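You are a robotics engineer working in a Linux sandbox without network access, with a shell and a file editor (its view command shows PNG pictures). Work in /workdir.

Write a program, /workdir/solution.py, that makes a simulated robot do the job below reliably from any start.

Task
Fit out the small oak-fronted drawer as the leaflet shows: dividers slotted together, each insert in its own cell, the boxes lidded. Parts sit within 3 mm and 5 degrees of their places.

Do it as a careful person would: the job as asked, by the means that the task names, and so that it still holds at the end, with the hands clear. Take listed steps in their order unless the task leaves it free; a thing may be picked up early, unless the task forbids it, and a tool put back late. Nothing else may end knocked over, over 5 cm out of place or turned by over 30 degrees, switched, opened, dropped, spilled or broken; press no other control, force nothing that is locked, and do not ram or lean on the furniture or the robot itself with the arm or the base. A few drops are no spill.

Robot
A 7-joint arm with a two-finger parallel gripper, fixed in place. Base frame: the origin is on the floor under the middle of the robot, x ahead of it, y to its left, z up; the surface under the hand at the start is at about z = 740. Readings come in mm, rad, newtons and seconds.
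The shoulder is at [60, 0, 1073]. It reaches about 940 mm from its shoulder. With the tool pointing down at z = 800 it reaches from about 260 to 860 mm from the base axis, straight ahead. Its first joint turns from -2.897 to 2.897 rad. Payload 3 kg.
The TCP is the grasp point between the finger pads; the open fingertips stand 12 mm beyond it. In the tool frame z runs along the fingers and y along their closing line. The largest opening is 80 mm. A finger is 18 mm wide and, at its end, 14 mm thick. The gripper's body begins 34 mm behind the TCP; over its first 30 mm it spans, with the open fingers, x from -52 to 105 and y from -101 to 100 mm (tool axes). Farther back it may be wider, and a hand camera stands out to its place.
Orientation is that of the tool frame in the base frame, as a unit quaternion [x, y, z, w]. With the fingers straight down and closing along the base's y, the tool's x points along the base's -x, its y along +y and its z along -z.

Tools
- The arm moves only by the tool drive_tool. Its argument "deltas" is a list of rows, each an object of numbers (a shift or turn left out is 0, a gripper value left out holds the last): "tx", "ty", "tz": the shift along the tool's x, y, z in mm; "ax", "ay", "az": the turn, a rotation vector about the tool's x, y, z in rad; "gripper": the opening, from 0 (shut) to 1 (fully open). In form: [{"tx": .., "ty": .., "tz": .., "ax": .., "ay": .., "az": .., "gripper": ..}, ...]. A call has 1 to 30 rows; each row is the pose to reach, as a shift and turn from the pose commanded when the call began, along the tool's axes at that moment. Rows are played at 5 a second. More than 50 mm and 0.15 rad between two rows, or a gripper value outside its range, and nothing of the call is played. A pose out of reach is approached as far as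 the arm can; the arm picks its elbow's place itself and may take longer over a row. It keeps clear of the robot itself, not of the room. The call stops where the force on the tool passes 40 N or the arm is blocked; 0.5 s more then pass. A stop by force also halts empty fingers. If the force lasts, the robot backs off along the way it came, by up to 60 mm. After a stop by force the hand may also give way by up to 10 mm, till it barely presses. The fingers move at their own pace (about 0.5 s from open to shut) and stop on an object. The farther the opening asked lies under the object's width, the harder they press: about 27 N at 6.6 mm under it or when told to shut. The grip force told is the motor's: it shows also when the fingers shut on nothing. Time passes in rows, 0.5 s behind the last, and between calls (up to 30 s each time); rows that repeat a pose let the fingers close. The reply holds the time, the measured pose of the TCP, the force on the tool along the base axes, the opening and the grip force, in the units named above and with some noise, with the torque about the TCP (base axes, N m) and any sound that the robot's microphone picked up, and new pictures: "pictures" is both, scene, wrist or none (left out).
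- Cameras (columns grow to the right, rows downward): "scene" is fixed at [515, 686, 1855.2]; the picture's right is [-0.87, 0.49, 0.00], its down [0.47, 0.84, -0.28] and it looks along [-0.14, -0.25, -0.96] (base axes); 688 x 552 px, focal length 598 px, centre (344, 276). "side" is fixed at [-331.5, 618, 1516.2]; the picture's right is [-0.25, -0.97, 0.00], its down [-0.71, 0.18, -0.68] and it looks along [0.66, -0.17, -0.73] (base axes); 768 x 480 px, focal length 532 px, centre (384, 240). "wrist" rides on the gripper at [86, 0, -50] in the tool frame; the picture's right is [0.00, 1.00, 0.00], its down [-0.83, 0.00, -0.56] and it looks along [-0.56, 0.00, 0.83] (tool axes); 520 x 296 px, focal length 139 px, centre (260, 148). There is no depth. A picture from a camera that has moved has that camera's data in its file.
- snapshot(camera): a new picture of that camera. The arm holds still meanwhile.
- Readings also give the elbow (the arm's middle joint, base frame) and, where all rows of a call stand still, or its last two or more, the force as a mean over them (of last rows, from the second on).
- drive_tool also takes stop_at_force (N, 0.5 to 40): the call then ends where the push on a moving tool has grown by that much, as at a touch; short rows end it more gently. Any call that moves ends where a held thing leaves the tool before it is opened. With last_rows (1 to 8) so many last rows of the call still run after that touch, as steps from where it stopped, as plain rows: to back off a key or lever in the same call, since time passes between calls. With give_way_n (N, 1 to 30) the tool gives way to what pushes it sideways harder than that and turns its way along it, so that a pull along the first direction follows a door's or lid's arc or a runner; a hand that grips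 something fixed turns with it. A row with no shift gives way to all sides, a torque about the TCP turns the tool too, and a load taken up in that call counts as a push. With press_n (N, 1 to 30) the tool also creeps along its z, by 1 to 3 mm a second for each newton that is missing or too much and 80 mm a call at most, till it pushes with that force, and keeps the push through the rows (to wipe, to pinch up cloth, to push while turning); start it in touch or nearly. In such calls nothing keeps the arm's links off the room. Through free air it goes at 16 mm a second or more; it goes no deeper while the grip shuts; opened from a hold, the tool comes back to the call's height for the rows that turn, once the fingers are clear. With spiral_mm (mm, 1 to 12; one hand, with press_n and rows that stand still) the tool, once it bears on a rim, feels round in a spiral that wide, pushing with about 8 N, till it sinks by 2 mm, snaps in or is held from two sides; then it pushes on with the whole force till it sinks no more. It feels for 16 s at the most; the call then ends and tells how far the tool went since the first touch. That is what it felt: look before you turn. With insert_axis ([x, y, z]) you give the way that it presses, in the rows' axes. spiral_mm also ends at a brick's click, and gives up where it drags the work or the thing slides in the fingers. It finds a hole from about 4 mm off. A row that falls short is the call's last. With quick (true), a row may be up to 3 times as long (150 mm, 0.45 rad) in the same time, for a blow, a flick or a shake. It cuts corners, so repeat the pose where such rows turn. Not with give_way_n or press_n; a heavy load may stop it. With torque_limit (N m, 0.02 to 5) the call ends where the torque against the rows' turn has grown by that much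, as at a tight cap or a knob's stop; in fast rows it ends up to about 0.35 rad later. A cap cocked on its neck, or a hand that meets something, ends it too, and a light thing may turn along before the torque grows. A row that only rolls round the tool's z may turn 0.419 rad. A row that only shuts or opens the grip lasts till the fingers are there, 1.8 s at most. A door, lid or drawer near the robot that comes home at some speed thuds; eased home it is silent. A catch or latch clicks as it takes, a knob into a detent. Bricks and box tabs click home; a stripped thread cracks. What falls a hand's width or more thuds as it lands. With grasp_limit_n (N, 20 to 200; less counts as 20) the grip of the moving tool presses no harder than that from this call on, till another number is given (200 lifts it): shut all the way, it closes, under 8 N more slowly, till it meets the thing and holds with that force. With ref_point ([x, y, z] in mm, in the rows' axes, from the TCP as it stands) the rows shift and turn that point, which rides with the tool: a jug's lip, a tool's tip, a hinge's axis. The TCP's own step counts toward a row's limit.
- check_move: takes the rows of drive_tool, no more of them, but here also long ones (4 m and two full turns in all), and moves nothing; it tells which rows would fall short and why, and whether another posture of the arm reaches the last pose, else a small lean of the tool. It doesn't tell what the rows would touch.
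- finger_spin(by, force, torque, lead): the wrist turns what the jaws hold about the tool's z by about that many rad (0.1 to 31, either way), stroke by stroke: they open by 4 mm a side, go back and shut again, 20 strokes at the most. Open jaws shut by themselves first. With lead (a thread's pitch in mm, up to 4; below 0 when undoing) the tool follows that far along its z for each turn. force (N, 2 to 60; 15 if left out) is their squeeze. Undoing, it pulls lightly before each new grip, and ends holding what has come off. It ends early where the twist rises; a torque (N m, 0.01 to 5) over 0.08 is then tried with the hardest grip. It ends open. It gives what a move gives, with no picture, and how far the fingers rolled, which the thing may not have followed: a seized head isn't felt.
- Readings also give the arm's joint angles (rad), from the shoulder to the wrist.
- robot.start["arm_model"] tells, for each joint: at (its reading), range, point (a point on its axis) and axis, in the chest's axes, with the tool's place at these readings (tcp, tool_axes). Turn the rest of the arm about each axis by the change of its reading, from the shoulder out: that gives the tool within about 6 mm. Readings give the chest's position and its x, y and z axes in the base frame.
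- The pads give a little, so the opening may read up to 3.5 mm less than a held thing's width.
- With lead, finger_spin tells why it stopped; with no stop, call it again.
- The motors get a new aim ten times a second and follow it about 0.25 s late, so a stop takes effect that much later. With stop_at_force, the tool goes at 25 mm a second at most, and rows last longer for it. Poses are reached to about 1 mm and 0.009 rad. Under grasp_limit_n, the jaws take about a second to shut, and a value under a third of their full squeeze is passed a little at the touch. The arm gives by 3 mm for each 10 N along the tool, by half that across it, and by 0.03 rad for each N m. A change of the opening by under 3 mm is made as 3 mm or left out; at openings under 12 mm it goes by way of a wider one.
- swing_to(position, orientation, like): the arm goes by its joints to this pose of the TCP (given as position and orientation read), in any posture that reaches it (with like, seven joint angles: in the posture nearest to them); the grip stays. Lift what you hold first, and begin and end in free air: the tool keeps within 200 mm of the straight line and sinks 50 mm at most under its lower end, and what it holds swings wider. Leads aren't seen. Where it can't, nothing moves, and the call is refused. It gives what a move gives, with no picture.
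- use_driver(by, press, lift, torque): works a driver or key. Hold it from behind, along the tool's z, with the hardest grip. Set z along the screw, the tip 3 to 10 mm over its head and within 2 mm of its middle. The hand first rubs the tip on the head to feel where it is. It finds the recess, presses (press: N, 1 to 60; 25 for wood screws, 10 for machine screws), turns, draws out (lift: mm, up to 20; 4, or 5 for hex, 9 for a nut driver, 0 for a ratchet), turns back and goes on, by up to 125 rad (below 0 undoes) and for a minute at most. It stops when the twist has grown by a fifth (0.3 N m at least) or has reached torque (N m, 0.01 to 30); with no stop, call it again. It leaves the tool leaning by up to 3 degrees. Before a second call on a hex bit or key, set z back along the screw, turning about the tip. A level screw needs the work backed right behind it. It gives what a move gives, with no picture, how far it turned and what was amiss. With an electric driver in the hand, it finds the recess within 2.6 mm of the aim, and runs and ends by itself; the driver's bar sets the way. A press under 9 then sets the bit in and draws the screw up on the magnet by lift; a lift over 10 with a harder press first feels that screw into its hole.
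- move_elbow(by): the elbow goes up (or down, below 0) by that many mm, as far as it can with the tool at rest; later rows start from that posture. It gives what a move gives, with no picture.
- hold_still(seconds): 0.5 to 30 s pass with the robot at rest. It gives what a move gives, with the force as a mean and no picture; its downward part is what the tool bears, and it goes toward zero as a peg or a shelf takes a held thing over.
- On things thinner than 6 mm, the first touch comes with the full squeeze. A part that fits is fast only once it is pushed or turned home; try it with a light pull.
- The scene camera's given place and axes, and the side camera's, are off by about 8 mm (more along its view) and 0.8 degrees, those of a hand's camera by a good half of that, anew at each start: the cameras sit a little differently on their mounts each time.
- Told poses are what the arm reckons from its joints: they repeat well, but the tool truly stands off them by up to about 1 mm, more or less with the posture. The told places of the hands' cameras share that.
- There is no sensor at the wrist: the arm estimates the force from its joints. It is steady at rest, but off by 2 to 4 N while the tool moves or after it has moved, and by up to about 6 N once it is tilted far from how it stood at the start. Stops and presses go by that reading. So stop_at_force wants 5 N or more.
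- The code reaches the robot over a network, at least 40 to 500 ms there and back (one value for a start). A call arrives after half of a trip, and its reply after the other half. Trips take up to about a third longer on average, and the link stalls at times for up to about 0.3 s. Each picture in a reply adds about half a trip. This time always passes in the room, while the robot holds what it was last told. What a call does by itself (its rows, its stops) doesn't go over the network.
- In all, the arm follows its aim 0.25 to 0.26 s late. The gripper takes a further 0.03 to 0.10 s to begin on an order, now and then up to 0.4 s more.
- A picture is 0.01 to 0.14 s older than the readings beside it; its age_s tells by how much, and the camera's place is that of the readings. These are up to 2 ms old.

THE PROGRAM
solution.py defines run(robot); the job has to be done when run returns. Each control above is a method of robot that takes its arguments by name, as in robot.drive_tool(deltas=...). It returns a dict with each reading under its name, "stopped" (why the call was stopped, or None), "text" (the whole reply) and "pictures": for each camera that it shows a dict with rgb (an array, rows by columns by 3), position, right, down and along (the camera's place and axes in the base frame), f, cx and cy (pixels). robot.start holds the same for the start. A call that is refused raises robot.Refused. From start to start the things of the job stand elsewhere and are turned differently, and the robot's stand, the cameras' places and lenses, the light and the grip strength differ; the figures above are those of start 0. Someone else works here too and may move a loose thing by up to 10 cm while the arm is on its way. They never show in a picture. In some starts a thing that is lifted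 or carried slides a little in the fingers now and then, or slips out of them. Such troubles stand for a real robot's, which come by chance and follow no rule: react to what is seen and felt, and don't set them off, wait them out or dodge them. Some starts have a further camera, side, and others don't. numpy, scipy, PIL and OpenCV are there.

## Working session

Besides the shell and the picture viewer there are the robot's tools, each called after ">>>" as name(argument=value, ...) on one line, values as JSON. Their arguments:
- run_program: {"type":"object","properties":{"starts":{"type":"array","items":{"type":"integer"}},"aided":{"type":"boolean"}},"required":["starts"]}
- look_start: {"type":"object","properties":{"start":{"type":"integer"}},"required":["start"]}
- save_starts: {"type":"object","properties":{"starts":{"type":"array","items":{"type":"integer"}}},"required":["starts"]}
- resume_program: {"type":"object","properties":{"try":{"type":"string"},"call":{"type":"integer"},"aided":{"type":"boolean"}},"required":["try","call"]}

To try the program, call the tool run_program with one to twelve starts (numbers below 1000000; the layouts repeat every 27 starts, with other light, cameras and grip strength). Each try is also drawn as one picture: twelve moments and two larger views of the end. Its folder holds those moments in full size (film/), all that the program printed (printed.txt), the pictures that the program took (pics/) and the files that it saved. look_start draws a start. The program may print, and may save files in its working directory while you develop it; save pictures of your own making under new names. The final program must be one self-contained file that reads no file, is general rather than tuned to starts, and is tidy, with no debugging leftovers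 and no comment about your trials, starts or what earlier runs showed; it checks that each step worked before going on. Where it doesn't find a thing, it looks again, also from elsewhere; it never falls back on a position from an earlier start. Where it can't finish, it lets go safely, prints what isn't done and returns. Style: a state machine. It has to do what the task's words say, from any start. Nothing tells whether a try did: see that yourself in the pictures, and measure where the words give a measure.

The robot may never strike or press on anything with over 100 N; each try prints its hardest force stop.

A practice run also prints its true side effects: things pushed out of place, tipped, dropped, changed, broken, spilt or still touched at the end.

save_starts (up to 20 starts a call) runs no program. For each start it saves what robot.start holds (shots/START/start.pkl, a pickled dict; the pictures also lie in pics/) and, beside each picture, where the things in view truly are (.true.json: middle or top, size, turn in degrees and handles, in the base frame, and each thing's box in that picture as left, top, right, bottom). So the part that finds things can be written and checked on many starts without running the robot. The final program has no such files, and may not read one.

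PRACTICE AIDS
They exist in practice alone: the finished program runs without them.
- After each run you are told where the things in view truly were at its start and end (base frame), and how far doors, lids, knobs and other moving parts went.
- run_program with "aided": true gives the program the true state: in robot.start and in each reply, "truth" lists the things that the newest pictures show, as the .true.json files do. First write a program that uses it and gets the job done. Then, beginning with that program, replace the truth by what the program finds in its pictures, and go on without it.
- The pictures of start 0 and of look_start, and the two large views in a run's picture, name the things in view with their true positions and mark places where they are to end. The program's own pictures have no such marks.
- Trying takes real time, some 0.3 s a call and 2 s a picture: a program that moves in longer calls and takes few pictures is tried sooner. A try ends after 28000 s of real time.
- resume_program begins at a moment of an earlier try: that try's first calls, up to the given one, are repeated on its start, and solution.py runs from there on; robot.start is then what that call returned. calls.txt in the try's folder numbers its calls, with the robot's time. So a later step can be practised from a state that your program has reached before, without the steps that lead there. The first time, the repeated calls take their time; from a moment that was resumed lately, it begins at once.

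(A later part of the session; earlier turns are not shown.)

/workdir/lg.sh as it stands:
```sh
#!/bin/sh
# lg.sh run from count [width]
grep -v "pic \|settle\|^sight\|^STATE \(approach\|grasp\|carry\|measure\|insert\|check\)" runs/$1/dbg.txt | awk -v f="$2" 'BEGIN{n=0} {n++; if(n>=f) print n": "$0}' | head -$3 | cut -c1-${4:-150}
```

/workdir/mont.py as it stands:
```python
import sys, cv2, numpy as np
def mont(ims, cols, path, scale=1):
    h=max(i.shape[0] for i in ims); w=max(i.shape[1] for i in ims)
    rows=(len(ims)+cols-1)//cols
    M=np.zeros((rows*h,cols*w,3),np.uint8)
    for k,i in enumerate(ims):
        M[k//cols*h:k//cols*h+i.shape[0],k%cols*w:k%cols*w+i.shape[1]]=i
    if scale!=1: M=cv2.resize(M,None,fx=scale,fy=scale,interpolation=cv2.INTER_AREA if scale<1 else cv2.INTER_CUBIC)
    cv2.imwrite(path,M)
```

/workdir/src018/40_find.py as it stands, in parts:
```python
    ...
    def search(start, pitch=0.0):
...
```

View /workdir/v/a.png

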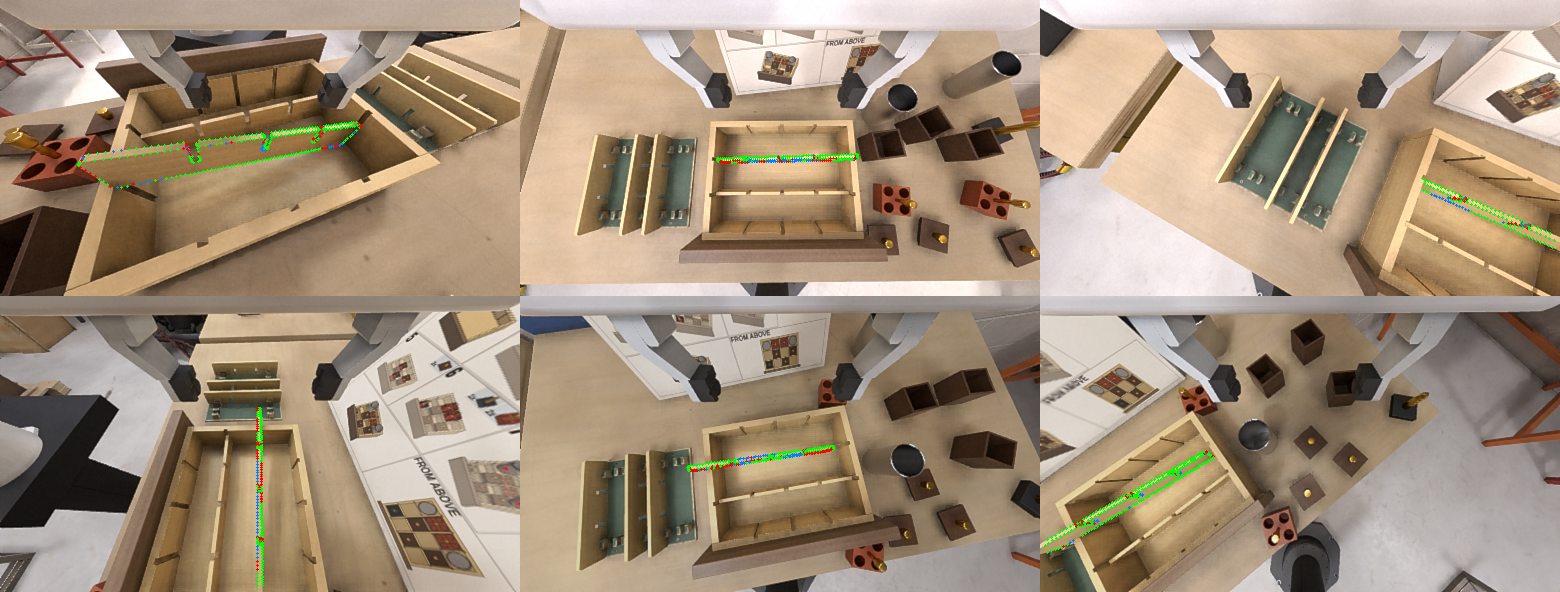

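>>> run_program(starts=[108,116,118,121,123,124,127,131])

```text
start 108: the program ran to its end; ended at 1418 s after 620 calls; force stops 0; side effects: none; picture: runs/019_start108/film.png
truly, at the start (base frame, mm): long divider middle [108.0, 740.0, 766.0], turned 45.0 degrees; long divider middle [197.0, 651.0, 766.0], turned 45.0 degrees; short divider middle [78.0, 770.0, 766.0], turned 45.0 degrees; short divider middle [138.0, 711.0, 766.0], turned 45.0 degrees; short divider middle [168.0, 681.0, 766.0], turned 45.0 degrees; walnut box middle [787.0, 499.0, 768.0], turned 119.0 degrees; walnut lid middle [380.0, 222.0, 754.0], turned 126.0 degrees; walnut box middle [600.0, 53.0, 768.0], turned 58.0 degrees; walnut lid middle [506.0, 100.0, 754.0], turned 52.0 degrees; walnut box middle [713.0, 213.0, 768.0], turned -29.0 degrees; walnut lid middle [665.0, 118.0, 754.0], turned 46.0 degrees; steel brush cup middle [534.0, 360.0, 783.0], turned 65.0 degrees; cherry lipstick block middle [471.0, 264.0, 774.0], turned -144.0 degrees; steel brush cup middle [702.0, 322.0, 783.0], turned 51.0 degrees; cherry lipstick block middle [613.0, 172.0, 774.0], turned -42.0 degrees; black ring stand middle [583.0, 254.0, 776.0], turned -38.0 degrees
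truly, at the end (base frame, mm): long divider middle [335.0, 474.0, 768.0], turned 134.0 degrees; long divider middle [383.0, 520.0, 768.0], turned 134.0 degrees; short divider middle [404.0, 449.0, 768.0], turned 43.0 degrees; short divider middle [313.0, 545.0, 768.0], turned -136.0 degrees; short divider middle [359.0, 497.0, 768.0], turned -136.0 degrees; walnut box middle [335.0, 521.0, 776.0], turned -137.0 degrees; walnut lid middle [334.0, 426.0, 811.0], turned 134.0 degrees; walnut box middle [427.0, 425.0, 776.0], turned 133.0 degrees; walnut lid middle [427.0, 424.0, 811.0], turned 43.0 degrees; walnut box middle [333.0, 426.0, 776.0], turned -46.0 degrees; walnut lid middle [335.0, 520.0, 811.0], turned 43.0 degrees; steel brush cup middle [534.0, 360.0, 783.0], turned 65.0 degrees; cherry lipstick block middle [384.0, 566.0, 782.0], turned -137.0 degrees; steel brush cup middle [702.0, 322.0, 783.0], turned 51.0 degrees; cherry lipstick block middle [429.0, 518.0, 782.0], turned -47.0 degrees; black ring stand middle [243.0, 523.0, 784.0], turned 44.0 degrees
CAP
cpu 106 calls 621

start 116: the program ran to its end; ended at 1499 s after 620 calls; force stops 3, the hardest at 40 N; side effects: dr short0 is still touched; picture: runs/019_start116/film.png
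truly, at the start (base frame, mm): long divider middle [250.0, 599.0, 766.0], turned 45.0 degrees; long divider middle [339.0, 510.0, 766.0], turned 45.0 degrees; short divider middle [220.0, 629.0, 766.0], turned 45.0 degrees; short divider middle [279.0, 569.0, 766.0], turned 45.0 degrees; short divider middle [309.0, 539.0, 766.0], turned 45.0 degrees; walnut box middle [608.0, 488.0, 768.0], turned 115.0 degrees; walnut lid middle [628.0, 164.0, 754.0], turned -13.0 degrees; walnut box middle [837.0, 117.0, 768.0], turned 52.0 degrees; walnut lid middle [659.0, 53.0, 754.0], turned -41.0 degrees; walnut box middle [701.0, 403.0, 768.0], turned -49.0 degrees; walnut lid middle [758.0, -100.0, 754.0], turned -176.0 degrees; steel brush cup middle [752.0, 285.0, 783.0], turned 35.0 degrees; cherry lipstick block middle [685.0, 233.0, 774.0], turned -50.0 degrees; steel brush cup middle [922.0, 237.0, 783.0], turned 59.0 degrees; cherry lipstick block middle [784.0, 24.0, 774.0], turned -160.0 degrees; black ring stand middle [717.0, 124.0, 776.0], turned -57.0 degrees
truly, at the end (base frame, mm): long divider middle [241.0, 590.0, 766.0], turned 45.0 degrees; long divider middle [525.0, 379.0, 768.0], turned 134.0 degrees; short divider middle [547.0, 309.0, 833.0], turned 44.0 degrees; short divider middle [279.0, 569.0, 766.0], turned 45.0 degrees; short divider middle [496.0, 313.0, 768.0], turned -46.0 degrees; walnut box middle [608.0, 488.0, 768.0], turned 115.0 degrees; walnut lid middle [628.0, 164.0, 754.0], turned -13.0 degrees; walnut box middle [837.0, 117.0, 768.0], turned 52.0 degrees; walnut lid middle [659.0, 53.0, 754.0], turned -41.0 degrees; walnut box middle [701.0, 403.0, 768.0], turned -49.0 degrees; walnut lid middle [758.0, -100.0, 754.0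], turned -176.0 degrees; steel brush cup middle [752.0, 285.0, 783.0], turned 35.0 degrees; cherry lipstick block middle [685.0, 233.0, 774.0], turned -50.0 degrees; steel brush cup middle [922.0, 237.0, 783.0], turned 59.0 degrees; cherry lipstick block middle [784.0, 24.0, 774.0], turned -160.0 degrees; black ring stand middle [717.0, 124.0, 776.0], turned -57.0 degrees
CAP
cpu 371 calls 621

start 118: the program ran to its end; ended at 1546 s after 620 calls; force stops 0; side effects: dr short1 is still touched; picture: runs/019_start118/film.png
truly, at the start (base frame, mm): long divider middle [600.0, 247.0, 766.0], turned 0.0 degrees; long divider middle [600.0, 121.0, 766.0], turned 0.0 degrees; short divider middle [600.0, 289.0, 766.0], turned 0.0 degrees; short divider middle [600.0, 205.0, 766.0], turned 0.0 degrees; short divider middle [600.0, 163.0, 766.0], turned 0.0 degrees; walnut box middle [727.0, -541.0, 768.0], turned -93.0 degrees; walnut lid middle [448.0, -321.0, 754.0], turned -4.0 degrees; walnut box middle [713.0, -408.0, 768.0], turned -87.0 degrees; walnut lid middle [530.0, -396.0, 754.0], turned -176.0 degrees; walnut box middle [580.0, -527.0, 768.0], turned 148.0 degrees; walnut lid middle [443.0, -443.0, 754.0], turned -82.0 degrees; steel brush cup middle [885.0, -359.0, 783.0], turned -20.0 degrees; cherry lipstick block middle [431.0, -234.0, 774.0], turned -20.0 degrees; steel brush cup middle [595.0, -312.0, 783.0], turned 20.0 degrees; cherry lipstick block middle [769.0, -246.0, 774.0], turned 76.0 degrees; black ring stand middle [458.0, -629.0, 776.0], turned -139.0 degrees
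truly, at the end (base frame, mm): long divider middle [600.0, 247.0, 766.0], turned 0.0 degrees; long divider middle [628.0, -108.0, 768.0], turned -94.0 degrees; short divider middle [600.0, 289.0, 766.0], turned 0.0 degrees; short divider middle [583.0, -169.0, 822.0], turned -3.0 degrees; short divider middle [562.0, -104.0, 768.0], turned 86.0 degrees; walnut box middle [727.0, -541.0, 768.0], turned -93.0 degrees; walnut lid middle [448.0, -321.0, 754.0], turned -4.0 degrees; walnut box middle [713.0, -408.0, 768.0], turned -87.0 degrees; walnut lid middle [530.0, -396.0, 754.0], turned -176.0 degrees; walnut box middle [580.0, -527.0, 768.0], turned 148.0 degrees; walnut lid middle [443.0, -443.0, 754.0], turned -82.0 degrees; steel brush cup middle [885.0, -359.0, 783.0], turned -20.0 degrees; cherry lipstick block middle [425.0, -235.0, 774.0], turned -15.0 degrees; steel brush cup middle [595.0, -312.0, 783.0], turned 20.0 degrees; cherry lipstick block middle [769.0, -246.0, 774.0], turned 76.0 degrees; black ring stand middle [458.0, -629.0, 776.0], turned -139.0 degrees
CAP
cpu 488 calls 621

start 121: the program ran to its end; ended at 1616 s after 279 calls; force stops 0; side effects: none; picture: runs/019_start121/film.png
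truly, at the start (base frame, mm): long divider middle [214.0, 634.0, 766.0], turned 45.0 degrees; long divider middle [303.0, 545.0, 766.0], turned 45.0 degrees; short divider middle [185.0, 664.0, 766.0], turned 45.0 degrees; short divider middle [244.0, 605.0, 766.0], turned 45.0 degrees; short divider middle [274.0, 575.0, 766.0], turned 45.0 degrees; walnut box middle [764.0, 248.0, 768.0], turned 69.0 degrees; walnut lid middle [520.0, 151.0, 754.0], turned -45.0 degrees; walnut box middle [661.0, 287.0, 768.0], turned -38.0 degrees; walnut lid middle [603.0, 81.0, 754.0], turned -60.0 degrees; walnut box middle [797.0, 152.0, 768.0], turned -32.0 degrees; walnut lid middle [708.0, -61.0, 754.0], turned -28.0 degrees; steel brush cup middle [730.0, 337.0, 783.0], turned -43.0 degrees; cherry lipstick block middle [596.0, 193.0, 774.0], turned -52.0 degrees; steel brush cup middle [931.0, 234.0, 783.0], turned 109.0 degrees; cherry lipstick block middle [737.0, 50.0, 774.0], turned 20.0 degrees; black ring stand middle [889.0, 108.0, 776.0], turned 155.0 degrees
truly, at the end (base frame, mm): long divider middle [197.0, 636.0, 763.0], turned 47.0 degrees; long divider middle [418.0, 393.0, 768.0], turned 134.0 degrees; short divider middle [185.0, 664.0, 766.0], turned 45.0 degrees; short divider middle [244.0, 605.0, 766.0], turned 45.0 degrees; short divider middle [445.0, 382.0, 768.0], turned 133.0 degrees; walnut box middle [764.0, 248.0, 768.0], turned 69.0 degrees; walnut lid middle [520.0, 151.0, 754.0], turned -45.0 degrees; walnut box middle [661.0, 287.0, 768.0], turned -38.0 degrees; walnut lid middle [603.0, 81.0, 754.0], turned -60.0 degrees; walnut box middle [797.0, 152.0, 768.0], turned -32.0 degrees; walnut lid middle [708.0, -61.0, 754.0],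 turned -28.0 degrees; steel brush cup middle [730.0, 337.0, 783.0], turned -43.0 degrees; cherry lipstick block middle [596.0, 193.0, 774.0], turned -52.0 degrees; steel brush cup middle [931.0, 234.0, 783.0], turned 109.0 degrees; cherry lipstick block middle [737.0, 50.0, 774.0], turned 20.0 degrees; black ring stand middle [889.0, 108.0, 776.0], turned 155.0 degrees
Cannot go on: the long divider at (0, 33) was not found, reached or got in, in 8 tri
Not done: long divider at (0, 33); short divider at (66, 0); short div
cpu 967 calls 280

start 123: the program ran to its end; ended at 839 s after 302 calls; force stops 0; side effects: none; picture: runs/019_start123/film.png
truly, at the start (base frame, mm): long divider middle [285.0, 634.0, 766.0], turned 45.0 degrees; long divider middle [374.0, 545.0, 766.0], turned 45.0 degrees; short divider middle [255.0, 664.0, 766.0], turned 45.0 degrees; short divider middle [315.0, 605.0, 766.0], turned 45.0 degrees; short divider middle [344.0, 575.0, 766.0], turned 45.0 degrees; walnut box middle [702.0, 271.0, 768.0], turned -45.0 degrees; walnut lid middle [579.0, 110.0, 754.0], turned -75.0 degrees; walnut box middle [738.0, 140.0, 768.0], turned 45.0 degrees; walnut lid middle [848.0, 11.0, 754.0], turned -123.0 degrees; walnut box middle [766.0, -55.0, 768.0], turned -10.0 degrees; walnut lid middle [681.0, 55.0, 754.0], turned 0.0 degrees; steel brush cup middle [886.0, 347.0, 783.0], turned -67.0 degrees; cherry lipstick block middle [652.0, 174.0, 774.0], turned -54.0 degrees; steel brush cup middle [922.0, 211.0, 783.0], turned 175.0 degrees; cherry lipstick block middle [826.0, 158.0, 774.0], turned -48.0 degrees; black ring stand middle [809.0, 291.0, 776.0], turned -147.0 degrees
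truly, at the end (base frame, mm): long divider middle [514.0, 373.0, 768.0], turned 135.0 degrees; long divider middle [561.0, 420.0, 768.0], turned 135.0 degrees; short divider middle [585.0, 350.0, 768.0], turned 45.0 degrees; short divider middle [491.0, 443.0, 768.0], turned -135.0 degrees; short divider middle [538.0, 396.0, 768.0], turned 45.0 degrees; walnut box middle [514.0, 325.0, 776.0], turned -135.0 degrees; walnut lid middle [514.0, 325.0, 811.0], turned -45.0 degrees; walnut box middle [609.0, 326.0, 776.0], turned 135.0 degrees; walnut lid middle [513.0, 420.0, 811.0], turned -135.0 degrees; walnut box middle [514.0, 419.0, 776.0], turned -45.0 degrees; walnut lid middle [608.0, 326.0, 811.0], turned 45.0 degrees; steel brush cup middle [654.0, 373.0, 791.0], turned -51.0 degrees; cherry lipstick block middle [561.0, 467.0, 782.0], turned -45.0 degrees; steel brush cup middle [515.0, 512.0, 791.0], turned 103.0 degrees; cherry lipstick block middle [609.0, 420.0, 782.0], turned -45.0 degrees; black ring stand middle [420.0, 419.0, 784.0], turned -135.0 degrees
The drawer is fitted out.
cpu 142 calls 303

start 124: the program ran to its end; ended at 1547 s after 620 calls; force stops 0; side effects: dr long1 is still touched; picture: runs/019_start124/film.png
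truly, at the start (base frame, mm): long divider middle [250.0, 599.0, 766.0], turned 45.0 degrees; long divider middle [339.0, 510.0, 766.0], turned 45.0 degrees; short divider middle [220.0, 629.0, 766.0], turned 45.0 degrees; short divider middle [279.0, 569.0, 766.0], turned 45.0 degrees; short divider middle [309.0, 539.0, 766.0], turned 45.0 degrees; walnut box middle [699.0, 213.0, 768.0], turned -45.0 degrees; walnut lid middle [478.0, 126.0, 754.0], turned -60.0 degrees; walnut box middle [844.0, 369.0, 768.0], turned 141.0 degrees; walnut lid middle [628.0, 37.0, 754.0], turned 68.0 degrees; walnut box middle [797.0, 195.0, 768.0], turned -65.0 degrees; walnut lid middle [716.0, -41.0, 754.0], turned 0.0 degrees; steel brush cup middle [912.0, 219.0, 783.0], turned -173.0 degrees; cherry lipstick block middle [618.0, 169.0, 774.0], turned 86.0 degrees; steel brush cup middle [911.0, 38.0, 783.0], turned 26.0 degrees; cherry lipstick block middle [777.0, 41.0, 774.0], turned 35.0 degrees; black ring stand middle [679.0, 454.0, 776.0], turned -137.0 degrees
truly, at the end (base frame, mm): long divider middle [479.0, 337.0, 768.0], turned 135.0 degrees; long divider middle [589.0, 354.0, 822.0], turned 45.0 degrees; short divider middle [220.0, 629.0, 766.0], turned 45.0 degrees; short divider middle [279.0, 569.0, 766.0], turned 45.0 degrees; short divider middle [548.0, 362.0, 768.0], turned 134.0 degrees; walnut box middle [699.0, 213.0, 768.0], turned -45.0 degrees; walnut lid middle [478.0, 126.0, 754.0], turned -60.0 degrees; walnut box middle [844.0, 369.0, 768.0], turned 141.0 degrees; walnut lid middle [628.0, 37.0, 754.0], turned 68.0 degrees; walnut box middle [797.0, 195.0, 768.0], turned -65.0 degrees; walnut lid middle [716.0, -41.0, 754.0], turned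 0.0 degrees; steel brush cup middle [912.0, 219.0, 783.0], turned -173.0 degrees; cherry lipstick block middle [618.0, 169.0, 774.0], turned 86.0 degrees; steel brush cup middle [911.0, 38.0, 783.0], turned 26.0 degrees; cherry lipstick block middle [777.0, 41.0, 774.0], turned 35.0 degrees; black ring stand middle [678.0, 455.0, 776.0], turned -137.0 degrees
CAP
cpu 787 calls 621

start 127: the program ran to its end; ended at 938 s after 416 calls; force stops 0; side effects: none; picture: runs/019_start127/film.png
truly, at the start (base frame, mm): long divider middle [108.0, 740.0, 766.0], turned 45.0 degrees; long divider middle [197.0, 651.0, 766.0], turned 45.0 degrees; short divider middle [78.0, 770.0, 766.0], turned 45.0 degrees; short divider middle [138.0, 711.0, 766.0], turned 45.0 degrees; short divider middle [168.0, 681.0, 766.0], turned 45.0 degrees; walnut box middle [626.0, 454.0, 768.0], turned 117.0 degrees; walnut lid middle [491.0, 178.0, 754.0], turned 46.0 degrees; walnut box middle [332.0, 282.0, 768.0], turned -152.0 degrees; walnut lid middle [643.0, 218.0, 754.0], turned -160.0 degrees; walnut box middle [732.0, 324.0, 768.0], turned -71.0 degrees; walnut lid middle [558.0, 97.0, 754.0], turned -28.0 degrees; steel brush cup middle [733.0, 536.0, 783.0], turned 105.0 degrees; cherry lipstick block middle [417.0, 221.0, 774.0], turned -51.0 degrees; steel brush cup middle [805.0, 259.0, 783.0], turned 131.0 degrees; cherry lipstick block middle [642.0, 47.0, 774.0], turned 55.0 degrees; black ring stand middle [539.0, 246.0, 776.0], turned -50.0 degrees
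truly, at the end (base frame, mm): long divider middle [338.0, 480.0, 768.0], turned 135.0 degrees; long divider middle [384.0, 526.0, 768.0], turned 135.0 degrees; short divider middle [407.0, 457.0, 768.0], turned -135.0 degrees; short divider middle [314.0, 550.0, 768.0], turned -135.0 degrees; short divider middle [361.0, 503.0, 768.0], turned -135.0 degrees; walnut box middle [337.0, 433.0, 776.0], turned 135.0 degrees; walnut lid middle [336.0, 434.0, 811.0], turned 45.0 degrees; walnut box middle [337.0, 527.0, 776.0], turned -45.0 degrees; walnut lid middle [337.0, 526.0, 811.0], turned -135.0 degrees; walnut box middle [431.0, 432.0, 776.0], turned -45.0 degrees; walnut lid middle [431.0, 432.0, 811.0], turned 45.0 degrees; steel brush cup middle [477.0, 481.0, 791.0], turned 115.0 degrees; cherry lipstick block middle [384.0, 574.0, 782.0], turned -45.0 degrees; steel brush cup middle [339.0, 620.0, 791.0], turned 178.0 degrees; cherry lipstick block middle [431.0, 527.0, 782.0], turned 135.0 degrees; black ring stand middle [245.0, 527.0, 784.0], turned 45.0 degrees
The drawer is fitted out.
cpu 87 calls 417

start 131: the program ran to its end; ended at 1766 s after 295 calls; force stops 0; side effects: none; picture: runs/019_start131/film.png
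truly, at the start (base frame, mm): long divider middle [108.0, 740.0, 766.0], turned 45.0 degrees; long divider middle [197.0, 651.0, 766.0], turned 45.0 degrees; short divider middle [79.0, 770.0, 766.0], turned 45.0 degrees; short divider middle [138.0, 711.0, 766.0], turned 45.0 degrees; short divider middle [168.0, 681.0, 766.0], turned 45.0 degrees; walnut box middle [589.0, 332.0, 768.0], turned 15.0 degrees; walnut lid middle [257.0, 356.0, 754.0], turned 50.0 degrees; walnut box middle [815.0, 437.0, 768.0], turned 146.0 degrees; walnut lid middle [596.0, 168.0, 754.0], turned -145.0 degrees; walnut box middle [667.0, 252.0, 768.0], turned 133.0 degrees; walnut lid middle [707.0, 130.0, 754.0], turned 92.0 degrees; steel brush cup middle [657.0, 427.0, 783.0], turned -49.0 degrees; cherry lipstick block middle [455.0, 291.0, 774.0], turned -38.0 degrees; steel brush cup middle [518.0, 566.0, 783.0], turned 40.0 degrees; cherry lipstick block middle [648.0, 44.0, 774.0], turned 21.0 degrees; black ring stand middle [403.0, 227.0, 776.0], turned -36.0 degrees
truly, at the end (base frame, mm): long divider middle [108.0, 740.0, 766.0], turned 45.0 degrees; long divider middle [337.0, 479.0, 768.0], turned 135.0 degrees; short divider middle [79.0, 770.0, 766.0], turned 45.0 degrees; short divider middle [138.0, 711.0, 766.0], turned 45.0 degrees; short divider middle [168.0, 681.0, 766.0], turned 45.0 degrees; walnut box middle [589.0, 332.0, 768.0], turned 15.0 degrees; walnut lid middle [257.0, 356.0, 754.0], turned 50.0 degrees; walnut box middle [815.0, 437.0, 768.0], turned 146.0 degrees; walnut lid middle [596.0, 168.0, 754.0], turned -145.0 degrees; walnut box middle [667.0, 252.0, 768.0], turned 133.0 degrees; walnut lid middle [707.0, 130.0, 754.0], turned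 92.0 degrees; steel brush cup middle [657.0, 427.0, 783.0], turned -49.0 degrees; cherry lipstick block middle [455.0, 291.0, 774.0], turned -38.0 degrees; steel brush cup middle [518.0, 566.0, 783.0], turned 40.0 degrees; cherry lipstick block middle [648.0, 44.0, 774.0], turned 21.0 degrees; black ring stand middle [403.0, 227.0, 776.0], turned -36.0 degrees
Cannot go on: the long divider at (0, 33) was not found, reached or got in, in 8 tri
Not done: long divider at (0, 33); short divider at (66, 0); short div
cpu 1931 calls 296
```

```bash
cd /workdir; for s in 116 121 124 131 118; do echo == $s; grep -n "^survey\|^doubt\|^plan\|NO PLAN" runs/019_start$s/dbg.txt | head -7 | cut -c1-330; done
```

```text
== 116
7:survey 5 [('bo', 0.75, 701.0, 403.0), ('bo', 0.73, 839.0, 116.0), ('bo', 0.72, 609.0, 489.0), ('li', 0.84, 660.0, 53.0), ('li', 0.79, 629.0, 165.0), ('li', 0.77, 759.0, -101.0), ('bl', 0.83, 785.0, 23.0), ('bl', 0.73, 685.0, 232.0), ('st', 0.72, 718.0, 123.0), ('cu', 0.84, 753.0, 286.0), ('cu', 0.79, 923.0, 238.0), ('lo', 0.46
8:doubt long divider 0.46 0.4
9:doubt long divider 0.43 0.42
10:doubt short divider 0.44 0.33
11:doubt short divider 0.34 0.34
12:doubt short divider 0.34 0.31
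13:survey 14 [('bo', 0.75, 701.0, 403.0), ('bo', 0.73, 839.0, 116.0), ('bo', 0.72, 609.0, 489.0), ('li', 0.84, 660.0, 53.0), ('li', 0.79, 629.0, 165.0), ('li', 0.77, 759.0, -101.0), ('bl', 0.83, 785.0, 23.0), ('bl', 0.73, 685.0, 232.0), ('st', 0.72, 718.0, 123.0), ('cu', 0.84, 753.0, 286.0), ('cu', 0.79, 923.0, 238.0), ('lo', 0.
== 121
7:survey 5 [('bo', 0.81, 661.0, 288.0), ('bo', 0.79, 798.0, 152.0), ('bo', 0.73, 764.0, 248.0), ('li', 0.87, 603.0, 81.0), ('li', 0.79, 708.0, -61.0), ('li', 0.7, 520.0, 151.0), ('bl', 0.83, 737.0, 49.0), ('bl', 0.8, 596.0, 194.0), ('st', 0.69, 889.0, 108.0), ('cu', 0.85, 730.0, 337.0), ('cu', 0.76, 932.0, 234.0), ('lo', 0.44, 2
8:doubt long divider 0.44 0.41
9:doubt long divider 0.44 0.6
10:doubt short divider 0.4 0.48
11:doubt short divider 0.4 0.45
12:doubt short divider 0.35 0.42
14:plan long divider at (0, -33) [214.32 633.95 746.  ]   [18.0, 180.0, 11.2] lean 0.0 (14, 0.0, 0) 0.0 margin 72.89
== 124
7:survey 5 [('bo', 0.72, 698.0, 213.0), ('bo', 0.69, 844.0, 371.0), ('bo', 0.62, 798.0, 196.0), ('li', 0.77, 715.0, -41.0), ('li', 0.66, 479.0, 126.0), ('li', 0.63, 628.0, 37.0), ('bl', 0.75, 777.0, 42.0), ('bl', 0.7, 618.0, 170.0), ('st', 0.62, 678.0, 455.0), ('cu', 0.75, 911.0, 38.0), ('cu', 0.71, 912.0, 220.0), ('lo', 0.41, 2
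8:doubt long divider 0.41 0.36
9:doubt long divider 0.41 0.33
10:doubt short divider 0.41 0.3
11:doubt short divider 0.32 0.3
12:doubt short divider 0.29 0.3
13:survey 14 [('bo', 0.72, 698.0, 213.0), ('bo', 0.69, 844.0, 371.0), ('bo', 0.62, 798.0, 196.0), ('li', 0.77, 715.0, -41.0), ('li', 0.66, 479.0, 126.0), ('li', 0.63, 628.0, 37.0), ('bl', 0.75, 777.0, 42.0), ('bl', 0.7, 618.0, 170.0), ('st', 0.62, 678.0, 455.0), ('cu', 0.75, 911.0, 38.0), ('cu', 0.71, 912.0, 220.0), ('lo', 0.41,
== 131
7:survey 5 [('bo', 0.62, 816.0, 439.0), ('bo', 0.58, 667.0, 253.0), ('bo', 0.56, 589.0, 334.0), ('li', 0.76, 707.0, 132.0), ('li', 0.72, 596.0, 169.0), ('bl', 0.69, 648.0, 46.0), ('bl', 0.62, 455.0, 293.0), ('st', 0.8, 404.0, 229.0), ('cu', 0.79, 657.0, 429.0), ('cu', 0.77, 519.0, 568.0), ('lo', 0.45, 197.0, 652.0), ('lo', 0.4, 
8:doubt long divider 0.45 0.4
9:doubt long divider 0.4 0.3
10:doubt short divider 0.31 0.32
11:doubt short divider 0.29 0.36
12:doubt short divider 0.25 0.31
13:doubt lid 0.52 0.61
== 118
7:survey 5 [('bo', 0.75, 713.0, -408.0), ('bo', 0.75, 580.0, -528.0), ('bo', 0.7, 727.0, -541.0), ('li', 0.84, 443.0, -443.0), ('li', 0.74, 529.0, -396.0), ('li', 0.68, 448.0, -321.0), ('bl', 0.86, 769.0, -246.0), ('bl', 0.74, 430.0, -234.0), ('cu', 0.72, 884.0, -359.0), ('cu', 0.68, 595.0, -312.0), ('lo', 0.44, 600.0, 247.0), (
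8:doubt long divider 0.44 0.33
9:doubt long divider 0.43 0.47
10:doubt short divider 0.41 0.34
11:doubt short divider 0.37 0.31
12:doubt short divider 0.36 0.33
13:doubt stand 0.51 0.88
```

```bash
cd /workdir && ./lg.sh 019_start108 1 400 130 | grep -v "^[0-9]*: \(grasp\|gap\|approach\|STATE choose\|top\|route\)" | head -120
```

```text
1: STATE find_drawer 0.0 call 0
2: STATE find_leaflet 7.7 call 1
3: fixed 1 [('drawer', 0.51, array([362.49, 499.99,  -0.78])), ('leaflet', 0.77, array([518.99, 594.27,  -0.56]))]
4: STATE calibrate 7.7 call 1
5: mount 5 [ 4.34 -1.43 -0.91  1.02 -2.44  6.55] [0.62] [ 360.93  502.17  740.      0.      0.   -786.64]
6: STATE survey 28.4 call 6
7: survey 5 [('bo', 0.66, 601.0, 53.0), ('bo', 0.65, 714.0, 212.0), ('bo', 0.61, 789.0, 500.0), ('li', 0.71, 507.0, 101.0), ('li',
8: doubt long divider 0.42 0.37
9: doubt long divider 0.39 0.37
10: doubt short divider 0.39 0.39
11: doubt short divider 0.31 0.4
12: doubt short divider 0.24 0.41
14: plan long divider at (0, -33) [108.17 740.44 746.  ]   [18.0, 180.0, 11.2] lean 0.0 (14, 0.0, 0) 0.0 margin 62.97
22: in hand 1 35.57 [-0.   -0.04  0.   -0.33 58.23 -9.87]
23: STATE level 124.6 call 23
24: LEVEL 0.38 [ 1.9  1.4 -0.8]
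25: in hand 1 40.22 [  0.     0.1    0.    -0.01 -13.4    0.39]
27: in hand 1 40.86 [-0.    0.02 -0.    0.12 -6.09 -6.93]
28: lower 15.66 [-0.1 -0.6  0.3] stopped in row 4: the force on the tool 
29: lower 14.86 [0.2 1.2 1.1] stopped in row 2: the force on the tool 
30: insert 14.86 drop 21.0 [0.2 1.2 1.1] 5.9
31: CAUGHT long divider 0 29.14
32: in hand 1 32.42 [   0.     -0.04    0.      0.04 -140.16   -0.76]
33: STATE level 158.2 call 42
34: LEVEL 0.39 [0.6 3.2 4. ]
35: in hand 1 39.83 [  0.    -0.07   0.    -0.   -12.45  -0.5 ]
37: in hand 1 45.96 [-0.    0.03  0.   -0.03 36.59 -7.2 ]
38: insert -0.5 drop 21.0 [-1.8  0.2  0.1] 5.5
39: sits long divider at (0, -33) 2 True 0.45 [-0.28  0.13  0.08  0.61] 0.45 0.3 [-0.2  0.4 -0.   8.7 -1.9  1.5]
40: STATE search 193.6 call 60
41:   dump 11
42: sits long divider at (0, -33) 5 True 0.43 [-0.61  0.3   0.66  0.01] 0.47 5.13 [ -0.6  10.1   1.8 246.8  -0.5   0. ]
43: PRINT Placed the long divider at (0, -33).
45: elbow -99.17 -21.28 [0.808, 0.243, 0.222, 2.344, -0.276, 0.368, -2.658]
46: plan long divider at (0, 33) [197.92 651.62 746.  ]   [18.0, 180.0, 4.4] lean 0.0 (14, 0.0, 0) 0.0 margin 71.1
51: refind []
54: in hand 1 34.91 [-0.   -0.12  0.    0.    0.52 -0.93]
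56: in hand 1 37.35 [-0.    0.05  0.   -0.01 20.67 -0.64]
57: insert -0.97 drop 0.0 [0.8 1.  3.2] 5.9
58: sits long divider at (0, 33) 2 True 0.49 [-0.25  0.36  0.07  1.03] 0.5 0.35 [-0.2  0.6 -0.   8.2 -2.4  1.8]
59: PRINT Placed the long divider at (0, 33).
61: plan short divider at (66, 0) [ 78.91 770.23 746.  ]   [28.0, 180.0, 2.6] lean 0.0 (14, 0.0, 0) 0.0 margin 37.0
67: in hand 1 45.15 [  0.    -0.02  -0.    -0.09  90.05 -15.14]
68: STATE level 303.5 call 96
69: LEVEL 0.27 [1.9 1.5 0.4]
70: in hand 1 44.88 [  0.    -0.    -0.    -0.12  92.62 -15.38]
72: in hand 1 43.61 [  0.     0.07  -0.     0.01  75.79 -11.37]
73: CAUGHT short divider 0 19.0
74: in hand 1 43.62 [  0.    -0.03  -0.    -0.08  80.86 -13.7 ]
75: STATE level 328.3 call 109
76: LEVEL -0.04 [0.4 1.  0.5]
77: in hand 1 45.89 [  0.     0.02  -0.    -0.02  88.11 -15.99]
79: in hand 1 42.92 [ 0.   -0.    0.    0.22 13.85 -9.66]
80: lower 41.45 [2.6 4.9 2.4] stopped in row 4: the force on the tool 
81: lower 39.35 [2.6 4.6 1.4] stopped in row 3: the force on the tool 
82: lower 37.05 [1.6 3.2 1.2] stopped in row 3: the force on the tool 
83: lower 28.05 [3.2 4.3 0.9] stopped in row 4: the force on the tool 
84: insert 26.05 drop 0.0 [3.2 4.3 0.9] 5.9
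85: CAUGHT short divider 1 38.95
86: in hand 1 21.18 [   0.      0.04    0.      1.   -139.9   -10.89]
87: STATE level 360.1 call 126
88: LEVEL 2.23 [-3.2 -3.9  7.6]
89: in hand 1 47.97 [  0.     0.03  -0.    -0.04  82.84 -14.63]
91: lower 9.05 [1.4 2.  0.1] stopped in row 7: the force on the tool 
92: in hand 1 48.52 [ 0.    0.06  0.    0.18 22.57 -9.75]
93: CAUGHT short divider 2 9.95
94: in hand 1 44.5 [  0.     0.05   0.     0.2   35.87 -12.39]
95: STATE level 383.6 call 138
96: LEVEL 1.68 [-0.7  0.7  2.4]
97: in hand 1 50.41 [ 0.   -0.08 -0.   -0.23 96.42 -5.55]
99: in hand 1 41.73 [-0.   -0.06 -0.    0.11 25.08 -7.09]
100: lower 29.15 [1.1 0.7 3.1] stopped in row 6: the force on the tool 
101: lower 29.15 [0.4 1.3 0.7] stopped in row 2: the force on the tool 
102: insert 27.15 drop 0.0 [0.4 1.3 0.7] 5.9
103: CAUGHT short divider 3 37.85
104: in hand 1 26.63 [ -0.    -0.07  -0.     0.75 -76.72  -9.27]
105: STATE level 424.5 call 162
106: LEVEL 1.9 [ 0.6 -1.2  4.9]
107: in hand 1 54.57 [-0.   -0.06  0.   -0.14 87.54 -3.67]
109: in hand 1 43.14 [-0.   -0.06 -0.    0.15 25.4  -6.22]
110: lower 28.8 [-0.2  1.2  2.5] stopped in row 6: the force on the tool 
111: lower 28.7 [0.4 0.  2.7] stopped in row 2: the force on the tool 
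112: insert 26.7 drop 0.0 [0.4 0.  2.7] 5.9
113: CAUGHT short divider 4 38.3
114: in hand 1 30.35 [ -0.    -0.08  -0.     0.66 -79.59  -9.6 ]
115: STATE level 457.9 call 180
116: LEVEL 1.86 [2.  1.5 2.6]
117: in hand 1 53.57 [-0.   -0.06  0.   -0.2  87.42 -5.55]
119: in hand 1 43.82 [-0.   -0.05 -0.    0.1  19.32 -6.65]
120: lower 29.12 [-0.3  1.9  3.4] stopped in row 6: the force on the tool 
121: lower 29.12 [-1.8  2.9 -1. ] stopped in row 2: the force on the tool 
122: insert 27.12 drop 0.0 [-1.8  2.9 -1. ] 5.9
123: CAUGHT short divider 5 37.88
124: in hand 1 29.83 [ -0.    -0.08  -0.     0.65 -83.67  -8.44]
125: STATE level 490.6 call 198
126: LEVEL 1.53 [-0.1  1.7  3. ]
127: in hand 1 52.94 [-0.   -0.07  0.   -0.03 57.39 -1.14]
129: in hand 1 44.94 [  0.    -0.02   0.    -0.   -10.47   0.33]
130: lower 28.16 [0.8 3.7 2.1] stopped in row 6: the force on the tool 
131: lower 28.16 [1.8 1.3 0.2] stopped in row 2: the force on the tool 
132: insert 26.16 drop 0.0 [1.8 1.3 0.2] 5.9
133: CAUGHT short divider 6 38.84
134: in hand 1 32.11 [ -0.    -0.1   -0.     0.56 -81.73  -8.29]
135: DRAWER MOVED 0.69 [ 0.93 -1.04  0.    0.    0.   -4.74]
136: STATE level 523.4 call 216
137: LEVEL 1.54 [0.  1.4 3.7]
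138: in hand 1 52.25 [ 0.   -0.09  0.   -0.02 56.52 -0.8 ]
140: in hand 1 45.08 [ -0.    -0.13   0.    -0.06  74.56 -12.49]
141: CAUGHT short divider 7 17.39
142: STATE put_back 553.2 call 233
144: plan short divider at (66, 0) [ 78.06 769.32 745.54]   [28.0, 180.0, 3.1] lean 10.0 (14, 0.0, 0) 0.0 margin 41.05
152: in hand 1 40.24 [  0.    -0.04  -0.    -0.69  89.06 -11.71]
153: STATE level 599.5 call 249
154: LEVEL -0.17 [-0.1  1.8 -0.5]
155: in hand 1 36.6 [ 0.    0.19 -0.   -0.18 34.23 -6.49]
157: lower 9.83 [ 1.8  3.9 -0.6] stopped in row 7: the force on the tool 
158: in hand 1 26.12 [ -0.     0.09   0.     0.69 261.     5.13]
159: CAUGHT short divider 0 9.17
160: in hand 1 21.02 [ -0.     0.04   0.     1.32 239.3    9.43]
161: DRAWER MOVED 0.58 [  1.41  -3.45  -0.     0.     0.   -17.03]
```

```bash
cd /workdir && cat ovm.py; awk '/^plan short divider at \(66/{c++} c==1' runs/019_start108/dbg.txt | head -75 | cut -c1-170
```

```text
import sys,glob,cv2,numpy as np
from mont import mont
d=sys.argv[1]; x0,x1=map(int,sys.argv[2].split(':')); k=float(sys.argv[3]); cols=int(sys.argv[4])
ims=[]
for n in sys.argv[5:]:
    f=glob.glob(f'runs/{d}/ov{int(n):03d}_*')[0]; im=cv2.imread(f)[:,x0:x1].copy(); cv2.putText(im,f.split('/')[-1][2:-4],(2,14),0,.5,(255,255,255),1); ims.append(im)
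mont(ims,cols,'v/a.png',k)
plan short divider at (66, 0) [ 78.91 770.23 746.  ]   [28.0, 180.0, 2.6] lean 0.0 (14, 0.0, 0) 0.0 margin 37.0
STATE approach 277.3 call 88
approach short divider True 0.78 0.53 [-1.09  0.2   0.    0.    0.    0.84]
approach short divider False 0.32 0.48 [-0.41 -0.17  0.    0.    0.   -2.46]
approach short divider False 0.39 0.48 [-0.2  -0.28  0.    0.    0.   -2.02]
STATE grasp 285.6 call 89
  pic 22
grasp 0.41 [ 0.51 -0.08  0.55 -2.42  3.11  1.51]
gap 5.9 [-0.2  1.2 -0.5] 26.1
STATE carry 293.4 call 93
STATE measure 303.5 call 96
in hand 1 45.15 [  0.    -0.02  -0.    -0.09  90.05 -15.14]
  pic 23
sight 0.76 [ 0.3 -0.1 -0.2 -1.9 -1.2 -1.1]
STATE level 303.5 call 96
LEVEL 0.27 [1.9 1.5 0.4]
STATE measure 314.9 call 102
in hand 1 44.88 [  0.    -0.    -0.    -0.12  92.62 -15.38]
  pic 24
sight 0.73 [ 0.3 -0.1 -0.1 -1.8 -1.3 -0.3]
STATE insert 317.0 call 103
settle 1 0.27
top 0 [ 0.18  0.35 -0.    3.88  0.27  0.64]
in hand 1 43.61 [  0.     0.07  -0.     0.01  75.79 -11.37]
  pic 25
CAUGHT short divider 0 19.0
STATE measure 326.6 call 108
in hand 1 43.62 [  0.    -0.03  -0.    -0.08  80.86 -13.7 ]
  pic 26
sight 0.75 [ 0.3 -0.1 -0.1 -1.8 -1.2 -0.9]
STATE level 328.3 call 109
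LEVEL -0.04 [0.4 1.  0.5]
STATE measure 339.3 call 115
in hand 1 45.89 [  0.     0.02  -0.    -0.02  88.11 -15.99]
  pic 27
sight 0.77 [ 0.1 -0.  -0.3 -1.2 -1.2 -0.6]
STATE insert 341.6 call 116
settle 1 0.23
top 1 [ 0.4  -0.08  0.15 -0.06 -5.12 -1.51]
in hand 1 42.92 [ 0.   -0.    0.    0.22 13.85 -9.66]
  pic 28
lower 41.45 [2.6 4.9 2.4] stopped in row 4: the force on the tool 
lower 39.35 [2.6 4.6 1.4] stopped in row 3: the force on the tool 
lower 37.05 [1.6 3.2 1.2] stopped in row 3: the force on the tool 
lower 28.05 [3.2 4.3 0.9] stopped in row 4: the force on the tool 
insert 26.05 drop 0.0 [3.2 4.3 0.9] 5.9
CAUGHT short divider 1 38.95
STATE measure 358.3 call 125
in hand 1 21.18 [   0.      0.04    0.      1.   -139.9   -10.89]
  pic 29
sight 0.71 [-0.8 -1.2 -0.6 -1.9  1.  -3.9]
STATE level 360.1 call 126
LEVEL 2.23 [-3.2 -3.9  7.6]
STATE measure 371.9 call 132
in hand 1 47.97 [  0.     0.03  -0.    -0.04  82.84 -14.63]
  pic 30
sight 0.75 [-0.5 -0.6 -0.2 -1.3 -0.2 -1.5]
STATE insert 374.0 call 133
settle 0 0.3
top 2 [ 0.18  0.08 -0.05  2.89  2.56 -2.89]
lower 9.05 [1.4 2.  0.1] stopped in row 7: the force on the tool 
in hand 1 48.52 [ 0.    0.06  0.    0.18 22.57 -9.75]
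  pic 31
CAUGHT short divider 2 9.95
STATE measure 381.9 call 137
in hand 1 44.5 [  0.     0.05   0.     0.2   35.87 -12.39]
  pic 32
sight 0.76 [-0.6 -0.6 -0.3 -2.  -0.  -1.8]
STATE level 383.6 call 138
LEVEL 1.68 [-0.7  0.7  2.4]
STATE measure 394.8 call 144
in hand 1 50.41 [ 0.   -0.08 -0.   -0.23 96.42 -5.55]
  pic 33
sight 0.72 [-0.5 -0.5 -0.4 -2.4 -0.2 -1.9]
STATE insert 396.9 call 145
```

```bash
cd /workdir && rm -f v/a.png; python3 ovm.py 019_start108 340:700 1.0 4 22 23 24 25 28 29 30 31
```

```text
(no output)
```

View /workdir/v/a.png

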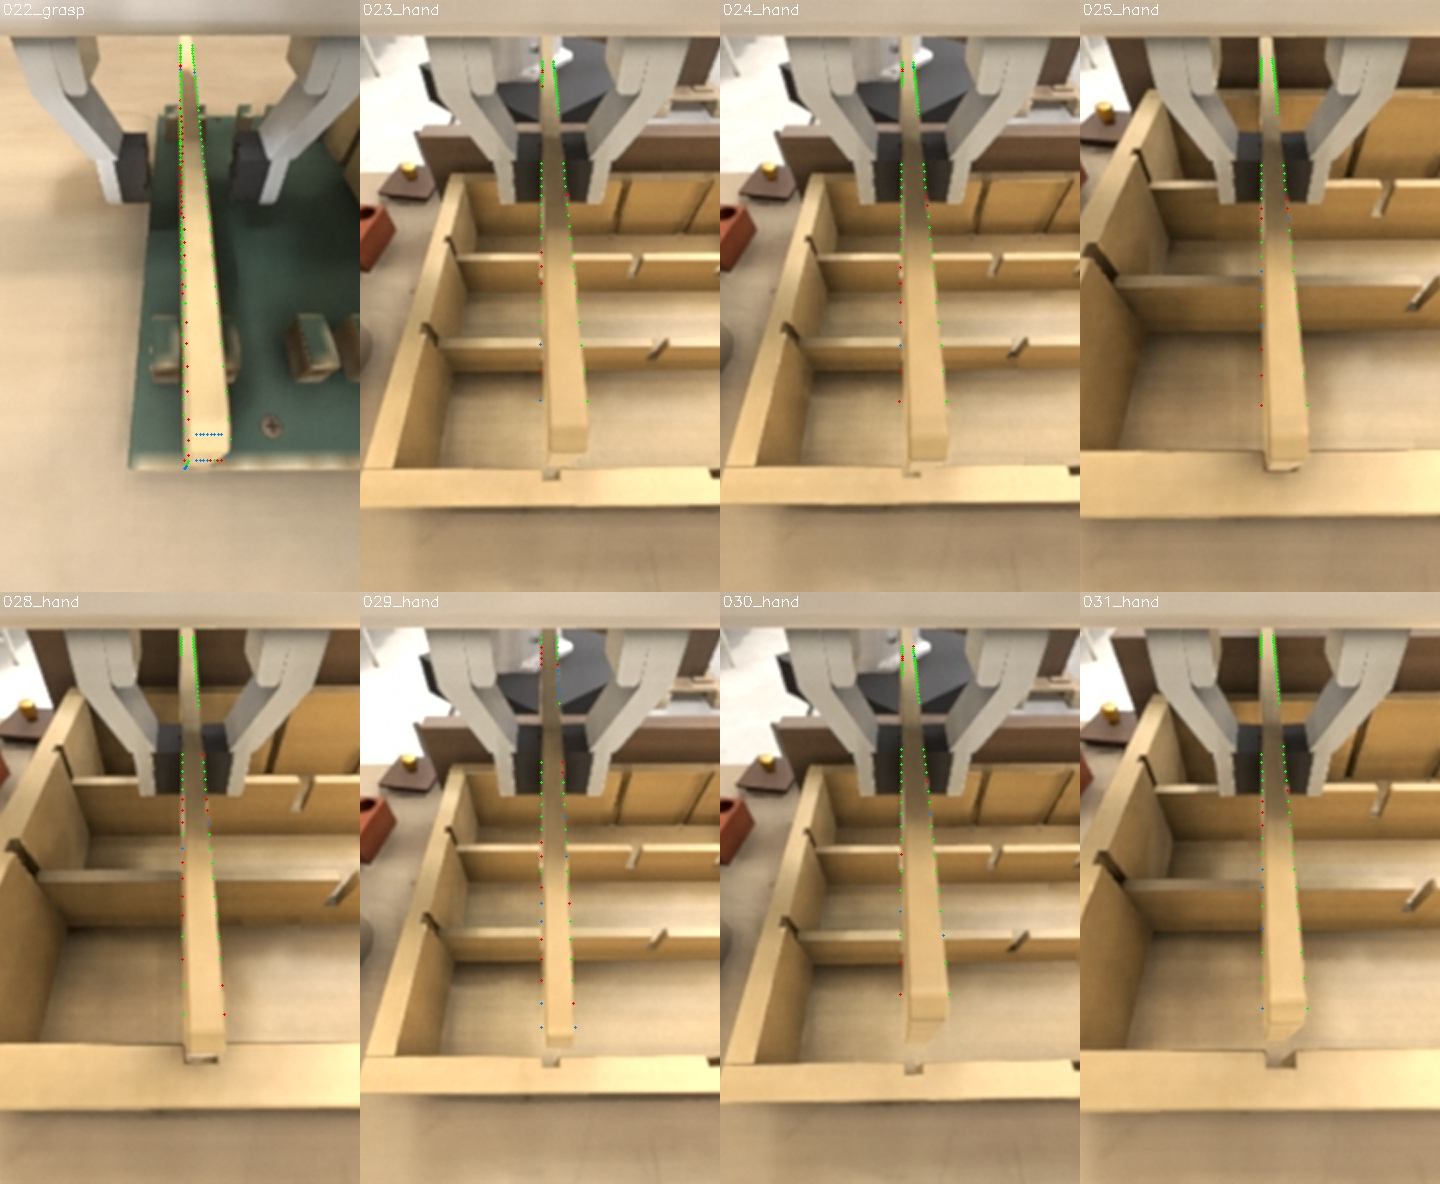

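```bash
cd /workdir && cat > t43.py <<'E'
import glob,re,numpy as np
for f in sorted(glob.glob('runs/01[789]_*/dbg.txt')):
    kind=None; out=[]; n=0
    for l in open(f):
        if l.startswith('plan '): kind=l.split()[1]; n=0
        if l.startswith('SLIP'): out.append('SLIP-'+kind)
        if l.startswith('in hand') and kind not in ('long','short'):
            v=np.array(re.search(r'\[(.*?)\]',l).group(1).split(),float); n+=1
            if abs(v[0])>1.5 or abs(v[2])>1.5 or abs(v[4])>25: out.append(f'{kind}#{n}({v[0]:.1f},{v[2]:.1f},{v[4]:.0f})')
    print(f[5:17],' '.join(out)[:330])
E
python3 t43.py; diff <(sed -n '/^def pose_in_hand/,$p' src018/40_find.py) /dev/null | head -50
```

```text
017_start27/ 
017_start30/ 
017_start35/ SLIP-short
017_start37/ 
017_start40/ 
017_start42/ 
017_start43/ SLIP-long SLIP-box
017_start48/ 
017_start50/ 
017_start53/ SLIP-long SLIP-short SLIP-box
018_start108 SLIP-short SLIP-short
018_start111 SLIP-long
018_start116 lid#3(-1.5,1.5,95) cup#1(-1.7,0.1,6)
018_start118 SLIP-long SLIP-short
018_start121 SLIP-long
018_start123 lid#1(0.3,0.1,26)
018_start124 
018_start127 
018_start128 
018_start131 
019_start108 box#1(-1.0,-2.1,0) box#2(-1.1,-2.4,-5) lid#1(0.8,-0.1,30)
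019_start116 SLIP-short SLIP-short
019_start118 
019_start121 SLIP-long SLIP-long
019_start123 cup#1(-0.0,-0.0,-31)
019_start124 
019_start127 
019_start131 
1,25d0
< def pose_in_hand(shape, held, views, twirl):
<     """A part's pose in the tool frame by views: near `held`, unless it has clearly slid or turned."""
<     views, body, tcp = [view.from_hand() for view in views], Body(shape, held), inverse(held)
<     pivot = flat(*tcp[:3, 3], heading(tcp[:3, 1]) - 90)
< 
<     def stepped(pose, step):
<         return pose @ pivot @ from_step(step) @ inverse(pivot)
< 
<     def search(start, pitch=0.0):
<         tipped = np.r_[0, 0, 0, 0, pitch, 0]
<         body.pose = stepped(start, tipped)
<         seen = fit(views, [body], [Freedom([body], (0.2, 0.7, 0.2, 0.005, 0.002, twirl), pivot)])
<         votes = sum(edges.votes(body.pose @ pivot, SLIDES) for edges in seen)
<         size = np.linalg.norm((SLIDES + tipped) * (1, 0, 1, 0, 100, 0), axis=1)
<         worth = votes / (sum(len(edges.points) for edges in seen) + 1) - 0.02 * np.minimum(size, 1) ** 2 - size / 1000
<         return worth.max(), stepped(body.pose, SLIDES[worth.argmax()])
< 
<     pitches = (-0.3, -0.15, 0, 0.15, 0.3) if "divider" in shape.kind else (0,)
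<     worth, body.pose = search(max((search(held, pitch) for pitch in pitches), key=lambda pair: pair[0])[1])
<     seen = fit(views, [body], [Freedom([body], (0.3, 0.5, 0.3, 0.004, 0.002, twirl), pivot)], reaches=(2, 1.5))
<     dbg("in hand", len(views), worth, to_step(inverse(held @ pivot) @ body.pose @ pivot) * MRAD)  #DEV
<     for view in views: show("hand", view, seen)  #DEV
<     return body.pose
< 
< 
```

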